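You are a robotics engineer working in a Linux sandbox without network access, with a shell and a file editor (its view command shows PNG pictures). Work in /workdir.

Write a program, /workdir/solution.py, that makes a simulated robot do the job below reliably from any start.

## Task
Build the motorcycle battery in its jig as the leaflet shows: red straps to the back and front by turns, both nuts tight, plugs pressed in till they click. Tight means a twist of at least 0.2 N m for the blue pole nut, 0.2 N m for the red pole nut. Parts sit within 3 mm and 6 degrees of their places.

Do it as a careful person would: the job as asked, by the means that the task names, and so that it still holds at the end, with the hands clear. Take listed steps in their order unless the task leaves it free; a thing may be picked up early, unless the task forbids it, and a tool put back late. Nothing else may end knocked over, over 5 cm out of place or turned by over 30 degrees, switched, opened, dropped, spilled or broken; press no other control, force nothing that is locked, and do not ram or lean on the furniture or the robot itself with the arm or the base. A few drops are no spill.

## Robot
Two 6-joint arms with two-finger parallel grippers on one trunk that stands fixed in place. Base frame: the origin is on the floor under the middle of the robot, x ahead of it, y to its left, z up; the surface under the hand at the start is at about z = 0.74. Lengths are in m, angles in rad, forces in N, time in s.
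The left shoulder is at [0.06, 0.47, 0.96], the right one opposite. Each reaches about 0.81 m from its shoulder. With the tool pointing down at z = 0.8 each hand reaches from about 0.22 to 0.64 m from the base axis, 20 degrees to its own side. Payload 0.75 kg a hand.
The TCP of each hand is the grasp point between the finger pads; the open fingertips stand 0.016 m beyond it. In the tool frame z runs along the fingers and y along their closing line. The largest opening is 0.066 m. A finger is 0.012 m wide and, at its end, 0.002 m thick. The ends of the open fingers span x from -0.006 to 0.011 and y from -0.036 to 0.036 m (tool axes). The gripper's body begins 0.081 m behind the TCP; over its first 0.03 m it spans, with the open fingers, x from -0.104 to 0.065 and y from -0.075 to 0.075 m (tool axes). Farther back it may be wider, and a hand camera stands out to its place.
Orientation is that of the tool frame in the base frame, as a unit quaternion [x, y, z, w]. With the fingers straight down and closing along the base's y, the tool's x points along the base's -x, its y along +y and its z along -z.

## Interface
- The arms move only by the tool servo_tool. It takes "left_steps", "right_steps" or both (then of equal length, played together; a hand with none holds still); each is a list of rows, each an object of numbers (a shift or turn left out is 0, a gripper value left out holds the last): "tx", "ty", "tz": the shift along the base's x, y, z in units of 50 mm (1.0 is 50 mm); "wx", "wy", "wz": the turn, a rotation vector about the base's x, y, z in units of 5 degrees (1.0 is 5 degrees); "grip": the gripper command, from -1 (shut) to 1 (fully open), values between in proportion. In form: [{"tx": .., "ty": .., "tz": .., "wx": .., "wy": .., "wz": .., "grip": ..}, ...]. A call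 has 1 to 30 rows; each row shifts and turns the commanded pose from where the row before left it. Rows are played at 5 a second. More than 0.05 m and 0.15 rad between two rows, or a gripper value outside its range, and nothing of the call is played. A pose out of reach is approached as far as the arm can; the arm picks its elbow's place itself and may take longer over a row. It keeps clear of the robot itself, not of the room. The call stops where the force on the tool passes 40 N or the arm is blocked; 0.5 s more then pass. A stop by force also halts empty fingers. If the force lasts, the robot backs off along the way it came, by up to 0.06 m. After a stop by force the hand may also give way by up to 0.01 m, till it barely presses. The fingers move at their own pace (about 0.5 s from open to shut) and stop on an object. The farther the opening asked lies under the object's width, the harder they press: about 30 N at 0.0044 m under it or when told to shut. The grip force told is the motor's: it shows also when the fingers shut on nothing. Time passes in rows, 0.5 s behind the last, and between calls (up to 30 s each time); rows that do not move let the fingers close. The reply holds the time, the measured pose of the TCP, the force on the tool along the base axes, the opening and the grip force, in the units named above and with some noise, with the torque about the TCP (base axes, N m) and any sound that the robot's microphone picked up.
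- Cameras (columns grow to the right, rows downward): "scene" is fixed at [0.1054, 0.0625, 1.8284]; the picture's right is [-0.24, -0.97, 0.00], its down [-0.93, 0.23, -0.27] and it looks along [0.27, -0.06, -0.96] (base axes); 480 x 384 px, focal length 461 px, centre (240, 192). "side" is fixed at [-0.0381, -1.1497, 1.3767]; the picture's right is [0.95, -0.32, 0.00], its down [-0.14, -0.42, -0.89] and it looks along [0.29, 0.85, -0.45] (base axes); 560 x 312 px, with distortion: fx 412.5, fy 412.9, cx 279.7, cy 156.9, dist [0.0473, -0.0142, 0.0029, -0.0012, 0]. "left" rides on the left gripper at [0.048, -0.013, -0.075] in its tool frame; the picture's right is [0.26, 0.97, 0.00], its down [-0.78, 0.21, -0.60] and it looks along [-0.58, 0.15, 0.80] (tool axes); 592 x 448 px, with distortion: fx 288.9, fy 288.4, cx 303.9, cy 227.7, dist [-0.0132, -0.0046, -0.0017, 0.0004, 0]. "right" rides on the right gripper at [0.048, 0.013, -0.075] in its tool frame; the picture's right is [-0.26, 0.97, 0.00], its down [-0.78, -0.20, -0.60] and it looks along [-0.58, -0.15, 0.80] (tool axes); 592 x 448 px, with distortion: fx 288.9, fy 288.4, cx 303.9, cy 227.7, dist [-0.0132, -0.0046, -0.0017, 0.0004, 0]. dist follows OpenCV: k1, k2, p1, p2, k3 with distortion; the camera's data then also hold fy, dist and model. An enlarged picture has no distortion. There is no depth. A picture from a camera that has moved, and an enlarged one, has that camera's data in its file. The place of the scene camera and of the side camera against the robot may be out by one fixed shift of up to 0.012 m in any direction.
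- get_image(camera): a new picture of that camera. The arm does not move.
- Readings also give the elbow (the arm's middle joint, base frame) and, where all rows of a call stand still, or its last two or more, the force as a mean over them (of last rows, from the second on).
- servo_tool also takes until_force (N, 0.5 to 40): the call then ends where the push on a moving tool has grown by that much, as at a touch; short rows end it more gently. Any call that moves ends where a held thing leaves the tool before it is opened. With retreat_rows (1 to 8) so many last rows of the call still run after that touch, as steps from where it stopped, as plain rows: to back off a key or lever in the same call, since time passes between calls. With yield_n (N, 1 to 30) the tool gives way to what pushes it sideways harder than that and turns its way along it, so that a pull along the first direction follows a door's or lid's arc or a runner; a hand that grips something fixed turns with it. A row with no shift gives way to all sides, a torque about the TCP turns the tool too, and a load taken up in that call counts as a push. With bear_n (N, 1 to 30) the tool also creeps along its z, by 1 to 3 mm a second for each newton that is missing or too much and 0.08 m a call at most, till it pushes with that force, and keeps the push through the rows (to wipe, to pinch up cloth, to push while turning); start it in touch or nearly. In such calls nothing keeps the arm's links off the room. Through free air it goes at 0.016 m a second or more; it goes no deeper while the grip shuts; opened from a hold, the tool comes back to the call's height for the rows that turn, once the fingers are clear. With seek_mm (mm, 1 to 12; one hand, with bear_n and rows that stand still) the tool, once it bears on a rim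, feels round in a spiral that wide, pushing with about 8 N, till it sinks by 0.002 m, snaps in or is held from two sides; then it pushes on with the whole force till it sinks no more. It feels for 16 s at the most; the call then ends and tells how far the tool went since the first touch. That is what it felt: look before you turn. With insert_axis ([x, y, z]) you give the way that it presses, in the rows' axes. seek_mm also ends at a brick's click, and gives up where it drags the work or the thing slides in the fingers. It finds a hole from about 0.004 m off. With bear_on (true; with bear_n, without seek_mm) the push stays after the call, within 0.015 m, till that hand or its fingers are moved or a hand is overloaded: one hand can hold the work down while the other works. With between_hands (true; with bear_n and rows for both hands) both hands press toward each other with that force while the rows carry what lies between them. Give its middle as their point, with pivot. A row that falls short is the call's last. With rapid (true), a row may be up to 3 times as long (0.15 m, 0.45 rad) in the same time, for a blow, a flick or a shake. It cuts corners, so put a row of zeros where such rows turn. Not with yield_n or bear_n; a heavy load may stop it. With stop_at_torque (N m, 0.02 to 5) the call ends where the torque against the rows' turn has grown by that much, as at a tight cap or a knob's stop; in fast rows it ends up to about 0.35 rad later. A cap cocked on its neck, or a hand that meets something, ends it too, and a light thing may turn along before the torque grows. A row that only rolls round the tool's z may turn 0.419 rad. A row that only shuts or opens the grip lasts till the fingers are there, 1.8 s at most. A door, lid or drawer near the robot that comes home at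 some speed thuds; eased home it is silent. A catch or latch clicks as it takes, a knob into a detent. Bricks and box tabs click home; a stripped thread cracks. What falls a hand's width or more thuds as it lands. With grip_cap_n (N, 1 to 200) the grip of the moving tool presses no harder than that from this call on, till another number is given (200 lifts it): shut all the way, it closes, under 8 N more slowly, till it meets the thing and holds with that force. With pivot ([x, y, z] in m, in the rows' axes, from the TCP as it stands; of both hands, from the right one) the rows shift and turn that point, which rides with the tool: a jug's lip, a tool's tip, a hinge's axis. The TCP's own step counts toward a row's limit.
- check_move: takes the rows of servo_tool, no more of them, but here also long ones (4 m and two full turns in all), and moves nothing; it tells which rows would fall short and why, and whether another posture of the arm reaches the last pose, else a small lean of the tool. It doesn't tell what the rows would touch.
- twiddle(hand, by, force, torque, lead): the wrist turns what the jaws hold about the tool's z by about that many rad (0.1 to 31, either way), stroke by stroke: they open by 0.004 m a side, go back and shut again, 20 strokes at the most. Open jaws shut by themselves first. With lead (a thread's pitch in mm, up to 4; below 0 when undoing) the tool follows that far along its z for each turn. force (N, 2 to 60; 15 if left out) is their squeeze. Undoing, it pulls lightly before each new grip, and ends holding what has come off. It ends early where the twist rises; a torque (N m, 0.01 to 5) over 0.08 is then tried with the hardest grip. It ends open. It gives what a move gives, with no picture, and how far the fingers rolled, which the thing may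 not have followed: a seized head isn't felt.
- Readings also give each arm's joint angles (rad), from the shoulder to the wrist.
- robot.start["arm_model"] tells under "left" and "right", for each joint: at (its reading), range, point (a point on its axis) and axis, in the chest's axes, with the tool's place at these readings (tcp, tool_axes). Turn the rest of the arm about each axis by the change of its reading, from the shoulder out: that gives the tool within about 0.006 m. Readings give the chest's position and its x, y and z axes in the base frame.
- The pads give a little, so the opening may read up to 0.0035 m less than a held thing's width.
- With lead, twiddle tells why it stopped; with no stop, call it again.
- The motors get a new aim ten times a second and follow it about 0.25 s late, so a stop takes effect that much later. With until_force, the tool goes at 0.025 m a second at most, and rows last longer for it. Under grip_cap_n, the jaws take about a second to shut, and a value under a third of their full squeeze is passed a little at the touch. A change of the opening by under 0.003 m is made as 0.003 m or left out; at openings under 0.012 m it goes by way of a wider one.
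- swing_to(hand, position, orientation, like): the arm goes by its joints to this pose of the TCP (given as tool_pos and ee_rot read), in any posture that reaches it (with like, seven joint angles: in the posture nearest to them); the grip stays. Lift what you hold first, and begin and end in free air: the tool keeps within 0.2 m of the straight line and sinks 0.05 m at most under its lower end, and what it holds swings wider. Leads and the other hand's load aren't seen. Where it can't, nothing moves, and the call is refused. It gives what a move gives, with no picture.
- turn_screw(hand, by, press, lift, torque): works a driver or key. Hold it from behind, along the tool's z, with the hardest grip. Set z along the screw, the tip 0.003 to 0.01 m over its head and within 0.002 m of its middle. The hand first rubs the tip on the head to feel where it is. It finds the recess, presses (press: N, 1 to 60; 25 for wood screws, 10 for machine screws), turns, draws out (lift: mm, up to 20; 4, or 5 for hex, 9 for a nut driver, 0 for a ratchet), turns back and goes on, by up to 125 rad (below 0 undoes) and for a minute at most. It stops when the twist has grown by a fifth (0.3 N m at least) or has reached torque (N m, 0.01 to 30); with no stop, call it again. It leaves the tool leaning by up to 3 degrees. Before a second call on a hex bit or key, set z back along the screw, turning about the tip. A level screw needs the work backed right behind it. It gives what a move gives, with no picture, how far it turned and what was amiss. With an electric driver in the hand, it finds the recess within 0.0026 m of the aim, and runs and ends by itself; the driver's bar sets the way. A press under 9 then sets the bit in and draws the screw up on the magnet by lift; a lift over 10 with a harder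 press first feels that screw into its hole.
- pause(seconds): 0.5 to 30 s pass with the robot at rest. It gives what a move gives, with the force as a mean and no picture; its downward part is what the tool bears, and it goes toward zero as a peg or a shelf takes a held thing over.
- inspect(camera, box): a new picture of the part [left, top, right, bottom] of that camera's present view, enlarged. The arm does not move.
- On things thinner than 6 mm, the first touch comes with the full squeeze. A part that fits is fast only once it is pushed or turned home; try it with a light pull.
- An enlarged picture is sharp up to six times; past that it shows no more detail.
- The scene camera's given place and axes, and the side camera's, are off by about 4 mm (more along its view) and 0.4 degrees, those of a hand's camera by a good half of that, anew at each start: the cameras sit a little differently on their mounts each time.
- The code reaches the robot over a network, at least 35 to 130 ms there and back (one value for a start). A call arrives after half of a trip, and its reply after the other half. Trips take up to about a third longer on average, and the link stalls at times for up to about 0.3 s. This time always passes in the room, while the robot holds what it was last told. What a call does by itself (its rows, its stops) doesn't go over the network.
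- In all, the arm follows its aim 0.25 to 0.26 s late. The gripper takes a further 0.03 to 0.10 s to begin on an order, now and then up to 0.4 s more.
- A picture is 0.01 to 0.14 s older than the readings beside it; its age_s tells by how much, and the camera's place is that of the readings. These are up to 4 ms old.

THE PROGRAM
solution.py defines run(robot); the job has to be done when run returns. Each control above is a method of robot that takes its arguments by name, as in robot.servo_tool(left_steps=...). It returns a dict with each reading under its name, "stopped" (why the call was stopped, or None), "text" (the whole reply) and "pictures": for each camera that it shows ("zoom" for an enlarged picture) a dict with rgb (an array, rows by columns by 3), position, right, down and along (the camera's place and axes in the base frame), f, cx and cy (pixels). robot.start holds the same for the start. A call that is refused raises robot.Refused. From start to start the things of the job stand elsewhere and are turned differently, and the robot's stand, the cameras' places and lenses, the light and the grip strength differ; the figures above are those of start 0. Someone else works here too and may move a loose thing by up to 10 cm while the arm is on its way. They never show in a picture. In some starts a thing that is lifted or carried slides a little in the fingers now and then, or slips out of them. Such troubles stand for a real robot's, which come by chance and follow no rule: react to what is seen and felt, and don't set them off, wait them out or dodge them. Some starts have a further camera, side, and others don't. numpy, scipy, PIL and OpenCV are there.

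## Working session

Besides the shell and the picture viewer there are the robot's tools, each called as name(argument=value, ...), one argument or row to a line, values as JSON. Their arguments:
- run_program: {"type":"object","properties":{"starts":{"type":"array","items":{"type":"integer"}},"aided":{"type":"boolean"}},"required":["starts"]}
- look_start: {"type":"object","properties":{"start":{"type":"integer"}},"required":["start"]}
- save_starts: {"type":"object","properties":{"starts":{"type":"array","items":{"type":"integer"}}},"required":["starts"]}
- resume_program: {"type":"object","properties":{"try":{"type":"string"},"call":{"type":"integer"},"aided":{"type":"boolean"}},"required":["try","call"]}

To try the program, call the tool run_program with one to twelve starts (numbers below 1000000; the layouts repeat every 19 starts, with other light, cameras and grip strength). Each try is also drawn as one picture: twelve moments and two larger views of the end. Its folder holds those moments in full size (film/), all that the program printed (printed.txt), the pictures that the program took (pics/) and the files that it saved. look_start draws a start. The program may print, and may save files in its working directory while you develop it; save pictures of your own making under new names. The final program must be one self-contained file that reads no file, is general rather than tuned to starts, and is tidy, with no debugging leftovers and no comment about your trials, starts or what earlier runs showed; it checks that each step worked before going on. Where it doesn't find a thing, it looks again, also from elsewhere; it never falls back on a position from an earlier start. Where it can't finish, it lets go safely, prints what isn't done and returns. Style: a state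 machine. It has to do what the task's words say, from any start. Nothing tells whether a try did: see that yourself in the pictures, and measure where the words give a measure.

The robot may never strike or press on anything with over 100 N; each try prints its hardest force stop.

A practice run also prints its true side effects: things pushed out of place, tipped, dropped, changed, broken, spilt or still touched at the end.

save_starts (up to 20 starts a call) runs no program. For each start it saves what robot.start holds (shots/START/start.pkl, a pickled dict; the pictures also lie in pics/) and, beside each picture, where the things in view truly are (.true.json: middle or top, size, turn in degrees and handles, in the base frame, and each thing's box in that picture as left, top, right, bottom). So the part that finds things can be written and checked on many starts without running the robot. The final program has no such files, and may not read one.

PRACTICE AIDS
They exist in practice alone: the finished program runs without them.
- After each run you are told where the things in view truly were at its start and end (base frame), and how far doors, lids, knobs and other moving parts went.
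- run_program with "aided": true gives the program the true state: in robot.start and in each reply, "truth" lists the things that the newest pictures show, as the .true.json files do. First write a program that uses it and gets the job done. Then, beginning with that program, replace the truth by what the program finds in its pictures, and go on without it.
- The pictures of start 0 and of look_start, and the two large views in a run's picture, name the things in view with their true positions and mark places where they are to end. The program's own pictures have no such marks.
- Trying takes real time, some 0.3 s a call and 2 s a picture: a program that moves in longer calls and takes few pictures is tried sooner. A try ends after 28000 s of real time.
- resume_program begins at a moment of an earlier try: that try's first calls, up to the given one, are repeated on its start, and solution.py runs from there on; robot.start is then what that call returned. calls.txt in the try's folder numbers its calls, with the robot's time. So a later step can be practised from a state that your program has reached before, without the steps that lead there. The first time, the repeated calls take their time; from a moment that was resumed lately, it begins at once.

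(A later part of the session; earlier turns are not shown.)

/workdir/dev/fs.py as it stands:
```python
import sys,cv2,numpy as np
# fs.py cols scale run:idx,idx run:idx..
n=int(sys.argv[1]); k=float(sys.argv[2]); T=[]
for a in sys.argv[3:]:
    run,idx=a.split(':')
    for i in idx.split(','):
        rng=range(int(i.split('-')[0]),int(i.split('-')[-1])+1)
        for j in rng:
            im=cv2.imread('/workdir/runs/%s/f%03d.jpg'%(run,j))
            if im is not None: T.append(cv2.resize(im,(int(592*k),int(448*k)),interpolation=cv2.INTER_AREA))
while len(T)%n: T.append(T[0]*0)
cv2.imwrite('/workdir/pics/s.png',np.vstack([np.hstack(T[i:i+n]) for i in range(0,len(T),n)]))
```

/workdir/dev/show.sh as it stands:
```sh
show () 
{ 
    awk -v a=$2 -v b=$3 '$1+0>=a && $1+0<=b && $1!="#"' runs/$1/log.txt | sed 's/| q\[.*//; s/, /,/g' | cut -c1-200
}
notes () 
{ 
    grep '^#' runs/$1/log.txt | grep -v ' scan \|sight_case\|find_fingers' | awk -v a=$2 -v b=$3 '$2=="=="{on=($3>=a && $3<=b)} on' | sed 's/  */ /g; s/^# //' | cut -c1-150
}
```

run_program(
  starts=[0,1,3,9],
  aided=true,
)

```text
start 0: the program ran to its end; ended at 1176 s after 483 calls; force stops 0; side effects: none; picture: runs/030_start0/film.png
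truly, at the start (base frame, m): minus end group middle [0.39, 0.302, 0.816], turned -90.0 degrees; small plate group middle [0.39, 0.41, 0.8], turned -90.0 degrees; small plate group middle [0.39, 0.23, 0.8], turned -90.0 degrees; small plate group middle [0.39, 0.338, 0.8], turned -90.0 degrees; small plate group middle [0.39, 0.266, 0.8], turned -90.0 degrees; plus end group middle [0.39, 0.374, 0.816], turned 90.0 degrees; small battery cover middle [0.424, -0.155, 0.758], turned -174.0 degrees; post seal middle [0.257, 0.112, 0.744], turned -129.0 degrees; terminal bush middle [0.246, -0.205, 0.744], turned 84.0 degrees; post seal middle [0.337, -0.44, 0.744], turned 69.0 degrees; terminal bush middle [0.519, 0.029, 0.744], turned -179.0 degrees; blue pole nut middle [0.377, -0.248, 0.747], turned 30.0 degrees; red pole nut middle [0.306, -0.234, 0.747], turned -73.0 degrees; filler plug middle [0.294, -0.313, 0.759], turned -90.0 degrees; filler plug middle [0.33, -0.313, 0.759], turned -90.0 degrees; filler plug middle [0.366, -0.313, 0.759], turned -90.0 degrees
truly, at the end (base frame, m): minus end group middle [0.259, 0.258, 0.749], turned -56.0 degrees; small plate group middle [0.408, 0.007, 0.806], turned -90.0 degrees; small plate group middle [0.235, 0.191, 0.749], turned -2.0 degrees; small plate group middle [0.309, 0.08, 0.753], turned 19.0 degrees; small plate group middle [0.409, 0.052, 0.806], turned -89.0 degrees; plus end group middle [0.418, 0.374, 0.803], turned 89.0 degrees; small battery cover middle [0.424, -0.155, 0.758], turned -174.0 degrees; post seal middle [0.253, 0.11, 0.744], turned -136.0 degrees; terminal bush middle [0.246, -0.205, 0.744], turned 84.0 degrees; post seal middle [0.337, -0.44, 0.744], turned 69.0 degrees; terminal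 bush middle [0.519, 0.029, 0.744], turned -179.0 degrees; blue pole nut middle [0.377, -0.248, 0.747], turned 30.0 degrees; red pole nut middle [0.306, -0.234, 0.747], turned -73.0 degrees; filler plug middle [0.294, -0.313, 0.759], turned -90.0 degrees; filler plug middle [0.33, -0.313, 0.759], turned -90.0 degrees; filler plug middle [0.366, -0.313, 0.759], turned -90.0 degrees
drop [-0.108  0.26   0.048] 138 minus end group in cell 1: the part slipped from the fingers
lost f344 [-0.148  0.253  0.033] tilt 90 155 minus end group in cell 1: no such part is in sight
179 minus end group in cell 1: no such part is in sight
SKIP
211 plate group in cell 3: the part is not where it was
drop [-0.127  0.19   0.047] 254 plate group in cell 3: the part slipped from the fingers
lost f661 [-0.172  0.183  0.033] tilt 90 drop [-0.113  0.061  0.033] 313 plate group in cell 5: the part slipped from the fingers
lost f729 [-0.099  0.031  0.013] tilt 90 359 plate group in cell 2: no way to move the part
369 plate group in cell 2: no way to move the part
SKIP
394 plate group in cell 4: this is another sort of group
394 plate group in cell 4: no way to move the part
399 plate group in cell 4: no way to move the part
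SKIP
drop [-0.063  0.334  0.05 ] 418 plus end group in cell 6: the part slipped from the fingers
lost f901 [0.026 0.319 0.065] tilt 86 436 plus end group in cell 6: no such part is in sight
457 plus end group in cell 6: no such part is in sight
SKIP
{'FIND_FIXTURES': 1, 'CALIBRATE': 1, 'SURVEY': 14, 'CHOOSE': 20, 'PICK': 8, 'LOST': 4, 'FIT': 3, 'CHECK': 2} 1253 s

start 1: the program ran to its end; ended at 1243 s after 564 calls; force stops 3, the hardest at 59 N; side effects: none; picture: runs/030_start1/film.png
truly, at the start (base frame, m): minus end group middle [0.39, 0.402, 0.816], turned -90.0 degrees; small plate group middle [0.39, 0.51, 0.8], turned -90.0 degrees; small plate group middle [0.39, 0.33, 0.8], turned -90.0 degrees; small plate group middle [0.39, 0.438, 0.8], turned -90.0 degrees; small plate group middle [0.39, 0.366, 0.8], turned -90.0 degrees; plus end group middle [0.39, 0.474, 0.816], turned 90.0 degrees; small battery cover middle [0.44, -0.093, 0.758], turned 110.0 degrees; post seal middle [0.463, -0.219, 0.744], turned -83.0 degrees; terminal bush middle [0.35, -0.344, 0.744], turned 19.0 degrees; post seal middle [0.238, -0.145, 0.744], turned -172.0 degrees; terminal bush middle [0.31, 0.114, 0.744], turned -156.0 degrees; blue pole nut middle [0.338, -0.092, 0.747], turned -84.0 degrees; red pole nut middle [0.24, -0.031, 0.747], turned -63.0 degrees; filler plug middle [0.294, -0.213, 0.759], turned -90.0 degrees; filler plug middle [0.33, -0.213, 0.759], turned -90.0 degrees; filler plug middle [0.366, -0.213, 0.759], turned -90.0 degrees
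truly, at the end (base frame, m): minus end group middle [0.258, 0.384, 0.773], turned -129.0 degrees; small plate group middle [0.41, 0.174, 0.806], turned 90.0 degrees; small plate group middle [0.41, 0.151, 0.806], turned -90.0 degrees; small plate group middle [0.246, 0.299, 0.749], turned 160.0 degrees; small plate group middle [0.41, 0.104, 0.806], turned -90.0 degrees; plus end group middle [0.39, 0.474, 0.816], turned 90.0 degrees; small battery cover middle [0.44, -0.093, 0.758], turned 110.0 degrees; post seal middle [0.463, -0.219, 0.744], turned -83.0 degrees; terminal bush middle [0.35, -0.344, 0.744], turned 19.0 degrees; post seal middle [0.238, -0.145, 0.744], turned -172.0 degrees; terminal bush middle [0.279, 0.158, 0.744], turned -160.0 degrees; blue pole nut middle [0.338, -0.092, 0.747], turned -84.0 degrees; red pole nut middle [0.24, -0.031, 0.747], turned -63.0 degrees; filler plug middle [0.294, -0.213, 0.759], turned -90.0 degrees; filler plug middle [0.33, -0.213, 0.759], turned -90.0 degrees; filler plug middle [0.366, -0.213, 0.759], turned -90.0 degrees
drop [-0.093  0.26   0.048] 160 minus end group in cell 1: the part slipped from the fingers
lost f410 [-0.158  0.259  0.033] tilt 90 175 minus end group in cell 1: no such part is in sight
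205 minus end group in cell 1: no such part is in sight
SKIP
drop [-0.042  0.069  0.121] 243 plate group in cell 3: the part slipped from the fingers
lost f659 [-0.076  0.107  0.054] tilt 0 drop [-0.126  0.18   0.029] 302 plate group in cell 5: the part slipped from the fingers
lost f737 [-0.132  0.223  0.054] tilt 0 drop [-0.048  0.129  0.122] 362 plate group in cell 2: the part slipped from the fingers
lost f815 [-0.115  0.086  0.009] tilt 90 425 plate group in cell 4: the fingers missed the part
439 plate group in cell 4: the fingers missed the part
453 plate group in cell 4: the fingers missed the part
drop [-0.105  0.113  0.033] 472 plate group in cell 4: the part slipped from the fingers
lost f889 [-0.173  0.159  0.009] tilt 90 521 plate group in cell 4: the fingers missed the part
SKIP
521 plus end group in cell 6: no such part is in sight
542 plus end group in cell 6: no such part is in sight
SKIP
{'FIND_FIXTURES': 1, 'CALIBRATE': 1, 'SURVEY': 10, 'CHOOSE': 19, 'PICK': 12, 'LOST': 5, 'FIT': 7, 'CHECK': 3} 1279 s

start 3: the program ran to its end; ended at 1063 s after 526 calls; force stops 0; side effects: none; picture: runs/030_start3/film.png
truly, at the start (base frame, m): minus end group middle [0.44, 0.302, 0.816], turned -90.0 degrees; small plate group middle [0.44, 0.41, 0.8], turned -90.0 degrees; small plate group middle [0.44, 0.23, 0.8], turned -90.0 degrees; small plate group middle [0.44, 0.338, 0.8], turned -90.0 degrees; small plate group middle [0.44, 0.266, 0.8], turned -90.0 degrees; plus end group middle [0.44, 0.374, 0.816], turned 90.0 degrees; small battery cover middle [0.331, -0.038, 0.758], turned 67.0 degrees; post seal middle [0.47, -0.105, 0.744], turned 80.0 degrees; terminal bush middle [0.37, -0.448, 0.744], turned -120.0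 degrees; post seal middle [0.565, 0.091, 0.744], turned 84.0 degrees; terminal bush middle [0.517, -0.203, 0.744], turned -9.0 degrees; blue pole nut middle [0.427, -0.217, 0.747], turned -124.0 degrees; red pole nut middle [0.507, -0.244, 0.747], turned -98.0 degrees; filler plug middle [0.344, -0.313, 0.759], turned -90.0 degrees; filler plug middle [0.38, -0.313, 0.759], turned -90.0 degrees; filler plug middle [0.416, -0.313, 0.759], turned -90.0 degrees
truly, at the end (base frame, m): minus end group middle [0.461, 0.097, 0.822], turned -90.0 degrees; small plate group middle [0.354, 0.139, 0.749], turned -93.0 degrees; small plate group middle [0.257, 0.048, 0.749], turned -24.0 degrees; small plate group middle [0.461, 0.005, 0.806], turned -90.0 degrees; small plate group middle [0.459, 0.05, 0.806], turned -90.0 degrees; plus end group middle [0.459, -0.017, 0.822], turned 90.0 degrees; small battery cover middle [0.333, -0.08, 0.758], turned 67.0 degrees; post seal middle [0.47, -0.105, 0.744], turned 80.0 degrees; terminal bush middle [0.37, -0.448, 0.744], turned -120.0 degrees; post seal middle [0.565, 0.091, 0.744], turned 84.0 degrees; terminal bush middle [0.517, -0.203, 0.744], turned -9.0 degrees; blue pole nut middle [0.427, -0.217, 0.747], turned -124.0 degrees; red pole nut middle [0.507, -0.244, 0.747], turned -98.0 degrees; filler plug middle [0.344, -0.313, 0.759], turned -90.0 degrees; filler plug middle [0.38, -0.313, 0.759], turned -90.0 degrees; filler plug middle [0.416, -0.313, 0.759], turned -90.0 degrees
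drop [-0.119  0.222  0.044] 166 minus end group in cell 1: the part slipped from the fingers
lost f352 [-0.144  0.25   0.07 ] tilt 0 drop [-0.121  0.134  0.035] 205 plate group in cell 3: the part slipped from the fingers
lost f368 [-0.162  0.183  0.054] tilt 0 drop [-0.103 -0.021  0.086] 246 plate group in cell 5: the part slipped from the fingers
lost f382 [-0.191  0.031  0.033] tilt 90 275 plate group in cell 5: the part slipped from the fingers
lost f399 [-0.191  0.031  0.033] tilt 90 315 plate group in cell 5: the part is not home
315 plate group in cell 5: no way to move the part
SKIP
drop [-0.111  0.145  0.032] 348 plate group in cell 2: the part slipped from the fingers
lost f449 [-0.118  0.087  0.009] tilt 90 366 plate group in cell 2: no such part is in sight
383 plate group in cell 2: no such part is in sight
SKIP
414 plate group in cell 4: the fingers missed the part
429 plate group in cell 4: the fingers missed the part
444 plate group in cell 4: the fingers missed the part
458 plate group in cell 4: the fingers missed the part
473 plate group in cell 4: the fingers missed the part
SKIP
473 plus end group in cell 6: no such part is in sight
drop [-0.121  0.214  0.031] 495 plus end group in cell 6: the part slipped from the fingers
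lost f606 [-0.137  0.267  0.07 ] tilt 0 {'FIND_FIXTURES': 1, 'CALIBRATE': 1, 'SURVEY': 11, 'CHOOSE': 22, 'PICK': 15, 'FIT': 10, 'LOST': 6, 'CHECK': 4} 942 s

start 9: the program ran to its end; ended at 1034 s after 506 calls; force stops 0; side effects: none; picture: runs/030_start9/film.png
truly, at the start (base frame, m): minus end group middle [0.44, 0.352, 0.816], turned -90.0 degrees; small plate group middle [0.44, 0.46, 0.8], turned -90.0 degrees; small plate group middle [0.44, 0.28, 0.8], turned -90.0 degrees; small plate group middle [0.44, 0.388, 0.8], turned -90.0 degrees; small plate group middle [0.44, 0.316, 0.8], turned -90.0 degrees; plus end group middle [0.44, 0.424, 0.816], turned 90.0 degrees; small battery cover middle [0.514, -0.106, 0.758], turned -109.0 degrees; post seal middle [0.591, -0.248, 0.744], turned -89.0 degrees; terminal bush middle [0.514, -0.231, 0.744], turned -51.0 degrees; post seal middle [0.347, -0.113, 0.744], turned 18.0 degrees; terminal bush middle [0.416, -0.363, 0.744], turned 158.0 degrees; blue pole nut middle [0.312, -0.166, 0.747], turned -100.0 degrees; red pole nut middle [0.417, -0.153, 0.747], turned -63.0 degrees; filler plug middle [0.344, -0.263, 0.759], turned -90.0 degrees; filler plug middle [0.38, -0.263, 0.759], turned -90.0 degrees; filler plug middle [0.416, -0.263, 0.759], turned -90.0 degrees
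truly, at the end (base frame, m): minus end group middle [0.46, 0.148, 0.822], turned -90.0 degrees; small plate group middle [0.46, 0.055, 0.806], turned -90.0 degrees; small plate group middle [0.46, 0.125, 0.806], turned 90.0 degrees; small plate group middle [0.572, 0.28, 0.773], turned -140.0 degrees; small plate group middle [0.459, 0.102, 0.806], turned -90.0 degrees; plus end group middle [0.458, 0.032, 0.822], turned 90.0 degrees; small battery cover middle [0.514, -0.106, 0.758], turned -109.0 degrees; post seal middle [0.591, -0.248, 0.744], turned -89.0 degrees; terminal bush middle [0.514, -0.231, 0.744], turned -51.0 degrees; post seal middle [0.347, -0.113, 0.744], turned 18.0 degrees; terminal bush middle [0.416, -0.363, 0.744], turned 158.0 degrees; blue pole nut middle [0.312, -0.166, 0.747], turned -100.0 degrees; red pole nut middle [0.417, -0.153, 0.747], turned -63.0 degrees; filler plug middle [0.344, -0.263, 0.759], turned -90.0 degrees; filler plug middle [0.38, -0.263, 0.759], turned -90.0 degrees; filler plug middle [0.416, -0.263, 0.759], turned -90.0 degrees
drop [-0.114  0.15   0.031] 136 minus end group in cell 1: the part slipped from the fingers
lost f268 [-0.123  0.198  0.07 ] tilt 0 drop [-0.116  0.11   0.032] 178 plate group in cell 3: the part slipped from the fingers
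lost f284 [-0.154  0.15   0.054] tilt 0 drop [-0.108  0.293  0.046] 231 plate group in cell 5: the part slipped from the fingers
lost f304 [-0.157  0.29   0.033] tilt 90 265 plate group in cell 5: the fingers missed the part
280 plate group in cell 5: the fingers missed the part
318 plate group in cell 2: the part has slid too far in the fingers
drop [-0.129 -0.076  0.044] 323 plate group in cell 2: the part slipped from the fingers
lost f368 [-0.158  0.246  0.009] tilt 90 381 plate group in cell 4: the fingers missed the part
394 plate group in cell 4: the fingers missed the part
408 plate group in cell 4: the fingers missed the part
drop [0.096 0.249 0.054] 430 plate group in cell 4: the part slipped from the fingers
lost f416 [0.111 0.181 0.033] tilt 90 445 plate group in cell 4: no such part is in sight
SKIP
drop [-0.119  0.259  0.031] 478 plus end group in cell 6: the part slipped from the fingers
lost f491 [-0.132  0.283  0.07 ] tilt 0 {'FIND_FIXTURES': 1, 'CALIBRATE': 1, 'SURVEY': 8, 'CHOOSE': 18, 'PICK': 16, 'FIT': 9, 'LOST': 6, 'CHECK': 5, 'SET_DOWN': 2} 876 s
```

```bash
cd /workdir; . dev/show.sh; notes 030_start1 400 475 | cut -c1-140; show 030_start1 414 426; show 030_start1 462 472
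```

```text
== 403 CHECK plate group in cell 2 949s cpu 374 249MB
878 check plate group 0.48 10 [ 0.4 -0. 1. -0.5 -0.6 -0.3] true [0.41, 0.174, 0.806] tilt 0 off [6. 4. 0.]
== 404 CHOOSE plate group in cell 4 950s cpu 374 249MB
move left lean -40 cost 11.8 False [0.3079 0.2856 0.7404] [0.512 0.288 0.74 ]
== 404 PICK plate group in cell 4 952s cpu 376 249MB
879 pick plate group 0.44 22 [ 0.5 0.5 1.2 0.1 0.2 -0.4] true [0.301, 0.229, 0.749] tilt 90 off [ 5. 3. -3.]
880 pick plate group 0.61 47 [ 0.4 1.2 5.7 3.7 -2.6 0.1] true [0.301, 0.229, 0.749] tilt 90 off [ 5. 4. -2.]
reach_down False [-1. -1.7 34.2]
SETBACK the fingers missed the part
== 425 CHOOSE plate group in cell 4 970s cpu 377 249MB
move left lean 40 cost 12.3 False [0.3083 0.2868 0.7461] [0.512 0.288 0.74 ]
== 425 PICK plate group in cell 4 973s cpu 380 249MB
881 pick plate group 0.50 16 [ 0.7 -0.6 0.4 -0. -0.1 -0.1] true [0.301, 0.229, 0.749] tilt 90 off [ 6. 3. -2.]
882 pick plate group 0.50 16 [ 0.5 -0.6 0.6 0. -0.4 0. ] true [0.301, 0.229, 0.749] tilt 90 off [ 5. 3. -2.]
reach_down False [ 0.6 -1.7 9.5]
SETBACK the fingers missed the part
== 439 CHOOSE plate group in cell 4 986s cpu 380 249MB
move left lean 50 cost 13.8 False [0.309 0.2862 0.7464] [0.512 0.288 0.74 ]
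== 439 PICK plate group in cell 4 988s cpu 382 249MB
883 pick plate group 0.54 16 [-1. 0.8 0.6 0. 0. -0.9] true [0.299, 0.23, 0.749] tilt 90 off [ 6. 3. -1.]
884 pick plate group 0.54 17 [-1. 0.9 0.8 0.1 0.1 -0.9] true [0.299, 0.23, 0.749] tilt 90 off [ 6. 3. -1.]
reach_down False [ 0. 0.4 12.9]
SETBACK the fingers missed the part
== 453 CHOOSE plate group in cell 4 998s cpu 382 249MB
move left lean -35 cost 7.5 True [0.308 0.2869 0.747 ] [0.4161 0.1318 0.7503]
== 453 PICK plate group in cell 4 999s cpu 383 249MB
885 pick plate group 0.64 44 [-0.2 4.2 0. 0.2 -0. -0.2] true [0.299, 0.232, 0.749] tilt 90 off [ 5. 5. -1.]
886 pick plate group 0.65 45 [-0.4 4.3 0.6 0.8 0.5 0. ] true [0.299, 0.232, 0.749] tilt 90 off [ 5. 5. -1.]
reach_down True [-0.4 1.3 -1.4]
887 inspect_hold plate group 0.32 1 [-1.2 -1.8 0.6 0.3 0.2 -0.4] true [0.302, 0.3, 0.802] tilt 21 off [ 3. -12. -1.]
888 inspect_hold plate group 0.58 34 [ 2. 33.4 3.8 20.1 -1. -0. ] true [0.302, 0.3, 0.802] tilt 21 off [ 5. 5. -2.]
== 468 FIT plate group in cell 4 1014s cpu 383 249MB
DROP plate group [-0.105 0.113 0.033]
raised Lost()
== 470 LOST plate group in cell 4 1017s cpu 383 249MB
SETBACK the part slipped from the fingers
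lost f889 [-0.173 0.159 0.009] tilt 90
== 473 SURVEY plate group in cell 4 1019s cpu 383 249MB
missing {'plus end group': 1}
414 913 l  4x[4.7,-1.6,-18.2,-1.2,0.4,-0.2] | [305.1,197.3,789.5] F[-0.2,-0.2,7.6] T0.17 o61.6 | stops so far: 2,the hardest at 53 N stopped in row 3: the force on the tool passed its limit at 53 N (t
415 914 l  2x[-8.9,8.2,-14.5,2.8,0.5,-0.9] | [304.3,202.8,784.6] F[1.1,-0.4,19.8] T0.07 o61.6 | stops so far: 2,the hardest at 53 N 
416 915 l  2x[-3.5,0.4,-4.9,0.9,0.5,0.2] | [301.5,200.6,783.1] F[-0.6,-1.7,27.3] T-0.01 o61.6 | stops so far: 2,the hardest at 53 N 
417 916 l until_f=6 10x[5.2,0.2,-26.5,-2.7,1.3,-0.6] | [305.3,199.9,787.4] F[-0.6,2.4,8.8] T0.25 o61.6 | stops so far: 3,the hardest at 59 N stopped in row 2: the force on the tool passed its limit at
418 917 l until_f=7 11x[-1.8,4.1,-36.3,-0.5,1.5,-1.0] | [302.9,199.6,787.0] F[-0.5,0.1,-0.3] T0.0 o61.6 | stops so far: 3,the hardest at 59 N stopped in row 1: force 
419 918 l until_f=8 11x[0.6,4.3,-35.8,-0.8,1.7,-0.1] | [304.4,199.4,787.6] F[0.9,0.5,0.1] T-0.01 o61.6 | stops so far: 3,the hardest at 59 N stopped in row 2: force 
420 919 l until_f=6 11x[-0.8,4.6,-36.5,-0.4,1.4,-0.3] | [303.4,199.6,788.0] F[-0.8,0.3,-0.2] T-0.02 o61.6 | stops so far: 3,the hardest at 59 N stopped in row 1: force 
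421 920 l until_f=7 11x[0.2,4.5,-37.0,-0.2,1.2,0.1] | [304.0,199.5,788.7] F[-1.0,-0.9,4.4] T-0.02 o61.6 | stops so far: 3,the hardest at 59 N stopped in row 2: force 
422 921 l  2x[-4.3,4.7,-2.0,0.1,1.1,-0.0] | [302.2,199.4,788.6] F[2.8,-2.7,4.0] T-0.12 o61.6 | stops so far: 3,the hardest at 59 N 
423 922 l  2x[-0.6,2.9,-0.7,0.0,0.5,0.2] | [301.0,200.7,789.2] F[2.4,-4.4,7.5] T-0.13 o61.6 | stops so far: 3,the hardest at 59 N 
424 923 l  g0.87 | [301.0,200.8,789.2] F[1.8,-5.2,6.3] T-0.1 o61.6 | stops so far: 3,the hardest at 59 N 
425 925 l  6x[5.4,-5.0,48.6,-1.3,-1.2,-0.1] | [300.8,204.2,827.1] F[-0.4,0.6,-2.1] T0.03 o61.6 | stops so far: 3,the hardest at 59 N 
426 929 l  5x[-2.6,-1.1,107.7,-0.9,0.2,0.0] | [300.7,201.3,934.1] F[-0.1,-0.3,-1.7] T0.05 o61.6 | stops so far: 3,the hardest at 59 N 
462 986 l grip_ca=6 g-1.00 | [292.0,175.9,751.1] F[-1.3,1.2,3.3] T0.05 o50.1 | stops so far: 3,the hardest at 59 N 
463 988 l  12x[5.2,101.1,97.7,-0.2,-0.4,-0.1] | [297.8,273.4,843.9] F[0.1,-2.6,-3.4] T0.04 o49.9 | stops so far: 3,the hardest at 59 N 
464 990 l  4x[1.2,-3.0,11.2,-0.3,0.0,0.3] | [297.0,274.3,852.2] F[0.2,0.5,-3.8] T0.0 o49.9 | stops so far: 3,the hardest at 59 N 
465 991 l grip_ca=200 g-1.00 | [296.7,274.0,852.3] F[0.2,1.0,-5.2] T-0.03 o49.7 | stops so far: 3,the hardest at 59 N 
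468 992 l  4x[-0.7,0.4,28.0,-0.1,0.1,-0.0] | [296.3,274.4,879.2] F[-0.8,0.2,-4.1] T-0.04 o49.7 | stops so far: 3,the hardest at 59 N 
469 996 l  15x[-11.5,-49.3,1.1,-16.5,-23.3,60.9] | [285.6,227.2,882.1] F[1.6,-0.8,-0.8] T-0.01 o54.6 | stops so far: 3,the hardest at 59 N 
470 997 l  g-1.00 | [285.4,226.2,882.4] F[0.4,-0.5,-0.3] T-0.01 o0.0 | stops so far: 3,the hardest at 59 N 
471 998 l  g0.68 | [285.8,225.7,882.8] F[1.2,-0.7,-0.5] T0.01 o55.1 | stops so far: 3,the hardest at 59 N 
472 1000 l  5x[0.9,-1.8,41.0,-0.9,-0.5,-0.2] | [287.6,222.2,921.2] F[-0.4,0.0,-1.3] T-0.01 o55.1 | stops so far: 3,the hardest at 59 N 
```

```bash
cd /workdir; python3 dev/fs.py 4 0.54 030_start0:344,661,729,901 030_start1:410,815,880,888 030_start3:382,449 030_start9:304,416; for s in 0 1 3 9; do grep '^#' runs/030_start$s/log.txt | grep -c ' scan '; done; grep '^#' runs/030_start3/log.txt | awk '$2=="=="{on=($3>=246 && $3<=384)} on' | sed 's/  */ /g' | awk '$3!="scan" || $6>0.45 || $7>0.45' | cut -c1-140 | head -60
```

```text
1074
1046
576
450
# == 247 SURVEY plate group in cell 5 470s cpu 139 238MB
# 389 scan red nut 0.36 4 [ 0.4 -1.1 -0. -0. -0.2 -3.7] true [0.507, -0.244, 0.747] tilt 0 off [-73. 228. 113.]
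# 390 scan red nut 0.37 6 [ 0.4 -0.7 -0.6 -0. -1.6 -2.9] true [0.507, -0.244, 0.747] tilt 0 off [-73. 228. 112.]
# missing {'plate group': 1}
# == 261 CHOOSE plate group in cell 5 504s cpu 151 238MB
# move left lean -25 cost 2.2 True [0.4541 0.3413 0.7457] [0.4742 0.0086 0.7506]
# == 261 PICK plate group in cell 5 504s cpu 151 238MB
# 397 pick plate group 0.44 13 [ 0.3 -0.4 0.4 -0.1 0. 0. ] true [0.44, 0.338, 0.8] tilt 0 off [15. 3. 0.]
# 398 pick plate group 0.52 21 [-3. -1.7 0.8 -0.9 1.8 0.2] true [0.44, 0.338, 0.8] tilt 0 off [13. 2. 1.]
# reach_down True [-1.1 -0.1 -1.8]
# == 272 FIT plate group in cell 5 513s cpu 152 238MB
# raised Lost()
# == 273 LOST plate group in cell 5 514s cpu 152 238MB
# SETBACK the part slipped from the fingers
# lost f399 [-0.191 0.031 0.033] tilt 90
# == 276 SURVEY plate group in cell 5 515s cpu 152 238MB
# 400 scan plate group 0.73 67 [-1.2 -0.5 -0.3 -0.3 0.1 0.5] true [0.344, 0.297, 0.794] tilt 0 off [14. 3. -0.]
# 401 scan plate group 0.74 69 [-1.2 -0.7 -0.9 -0.4 0.1 0.5] true [0.344, 0.297, 0.794] tilt 0 off [14. 3. -1.]
# 402 scan red nut 0.45 19 [-1.3 0.7 -0. 0. 0.1 -1. ] true [0.507, -0.244, 0.747] tilt 0 off [-111. 516. 5.]
# 403 scan red nut 0.49 24 [-1.2 0.5 -0.2 0. 0.7 -3.1] true [0.507, -0.244, 0.747] tilt 0 off [-111. 516. 5.]
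# missing {'plate group': 1}
# == 288 CHOOSE plate group in cell 5 537s cpu 158 238MB
# move left lean -25 cost 2.2 True [0.3576 0.2996 0.7398] [0.4742 0.0086 0.7506]
# == 288 PICK plate group in cell 5 538s cpu 158 238MB
# 408 pick plate group 0.46 21 [1.1 0.5 0.8 0.4 0. 1. ] true [0.344, 0.297, 0.794] tilt 0 off [15. 3. 1.]
# 409 pick plate group 0.52 28 [-4.7 1.1 0.6 0.8 3.2 0.8] true [0.344, 0.297, 0.794] tilt 0 off [12. 4. 0.]
# reach_down True [-0.9 -0.4 0.1]
# == 298 FIT plate group in cell 5 545s cpu 159 238MB
# 410 inspect_hold plate group 0.51 19 [-0.2 1. 1.3 0.5 -0.1 -0.1] true [0.465, 0.007, 0.925] tilt 1 off [13. 4. 2.]
# 411 register 0.81 167 [-0.5 0.5 -0.2 0.3 0.5 -0.2] 
# tap [-1. 0.4 78.2] aim [0. 0.] entry 97.0
# push_home 4.2 False
# == 314 CHECK plate group in cell 5 564s cpu 159 238MB
# 412 check plate group 0.66 17 [0.2 0.1 6.4 0.4 0.1 0.3] true [0.461, 0.005, 0.806] tilt 0 off [13. 3. 5.]
# SETBACK the part is not home
# == 315 CHOOSE plate group in cell 5 565s cpu 159 238MB
# SETBACK no way to move the part
# == 315 SURVEY plate group in cell 5 593s cpu 182 238MB
# 425 scan red nut 0.33 4 [ 0. -0.1 0. 0. -0. 1.4] true [0.507, -0.244, 0.747] tilt 0 off [-63. 723. 5.]
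# 426 scan red nut 0.37 8 [ 0.8 -1.8 2.7 0.1 1.3 2.2] true [0.507, -0.244, 0.747] tilt 0 off [-62. 721. 8.]
# 427 scan plate group 0.58 21 [-0.5 0.1 -0.4 -0.1 0. 0.8] true [0.44, 0.41, 0.8] tilt 0 off [15. 3. -0.]
# 428 scan plate group 0.62 24 [-0.9 0.3 -1.6 -0.4 0.1 0.9] true [0.44, 0.41, 0.8] tilt 0 off [15. 3. -2.]
# 433 scan red nut 0.43 16 [-0.8 1.5 -0.1 -0.3 0.2 2.6] true [0.507, -0.244, 0.747] tilt 0 off [229. 343. 66.]
# 434 scan red nut 0.45 19 [-0.2 1. -1.1 -0.6 0.5 2.6] true [0.507, -0.244, 0.747] tilt 0 off [229. 343. 65.]
# 439 scan plate group 0.62 31 [-1. 0.3 -0.1 0.1 0.1 0.2] true [0.44, 0.41, 0.8] tilt 0 off [14. 2. -0.]
# 440 scan plate group 0.64 33 [-0.7 1.1 -1.3 0.3 0.2 0.1] true [0.44, 0.41, 0.8] tilt 0 off [14. 3. -1.]
# 441 scan red nut 0.41 14 [-0.8 0. -0.1 -0. -0. 1.9] true [0.507, -0.244, 0.747] tilt 0 off [ 6. 682. 5.]
# 442 scan red nut 0.42 15 [-0.6 0.5 -1.1 -0.1 -1.6 0.6] true [0.507, -0.244, 0.747] tilt 0 off [ 7. 683. 4.]
# missing {'plate group': 2}
# == 334 CHOOSE plate group in cell 5 640s cpu 197 263MB
# == 334 CHOOSE plate group in cell 2 640s cpu 197 263MB
# move left lean 14 cost 0.8 True [0.4536 0.4123 0.7458] [0.4743 0.0776 0.7506]
# == 334 PICK plate group in cell 2 640s cpu 197 263MB
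# 447 pick plate group 0.53 22 [ 0.4 0.9 -0.9 0.2 0.3 -0.6] true [0.44, 0.41, 0.8] tilt 0 off [14. 3. -1.]
# 448 pick plate group 0.54 24 [-0. 1.2 -1.7 0.1 0.6 -0.5] true [0.44, 0.41, 0.8] tilt 0 off [14. 3. -2.]
# reach_down True [ 0.7 -0.7 -3.5]
# == 344 FIT plate group in cell 2 648s cpu 197 263MB
# DROP plate group [-0.111 0.145 0.032]
# raised Lost()
# == 346 LOST plate group in cell 2 651s cpu 198 263MB
```

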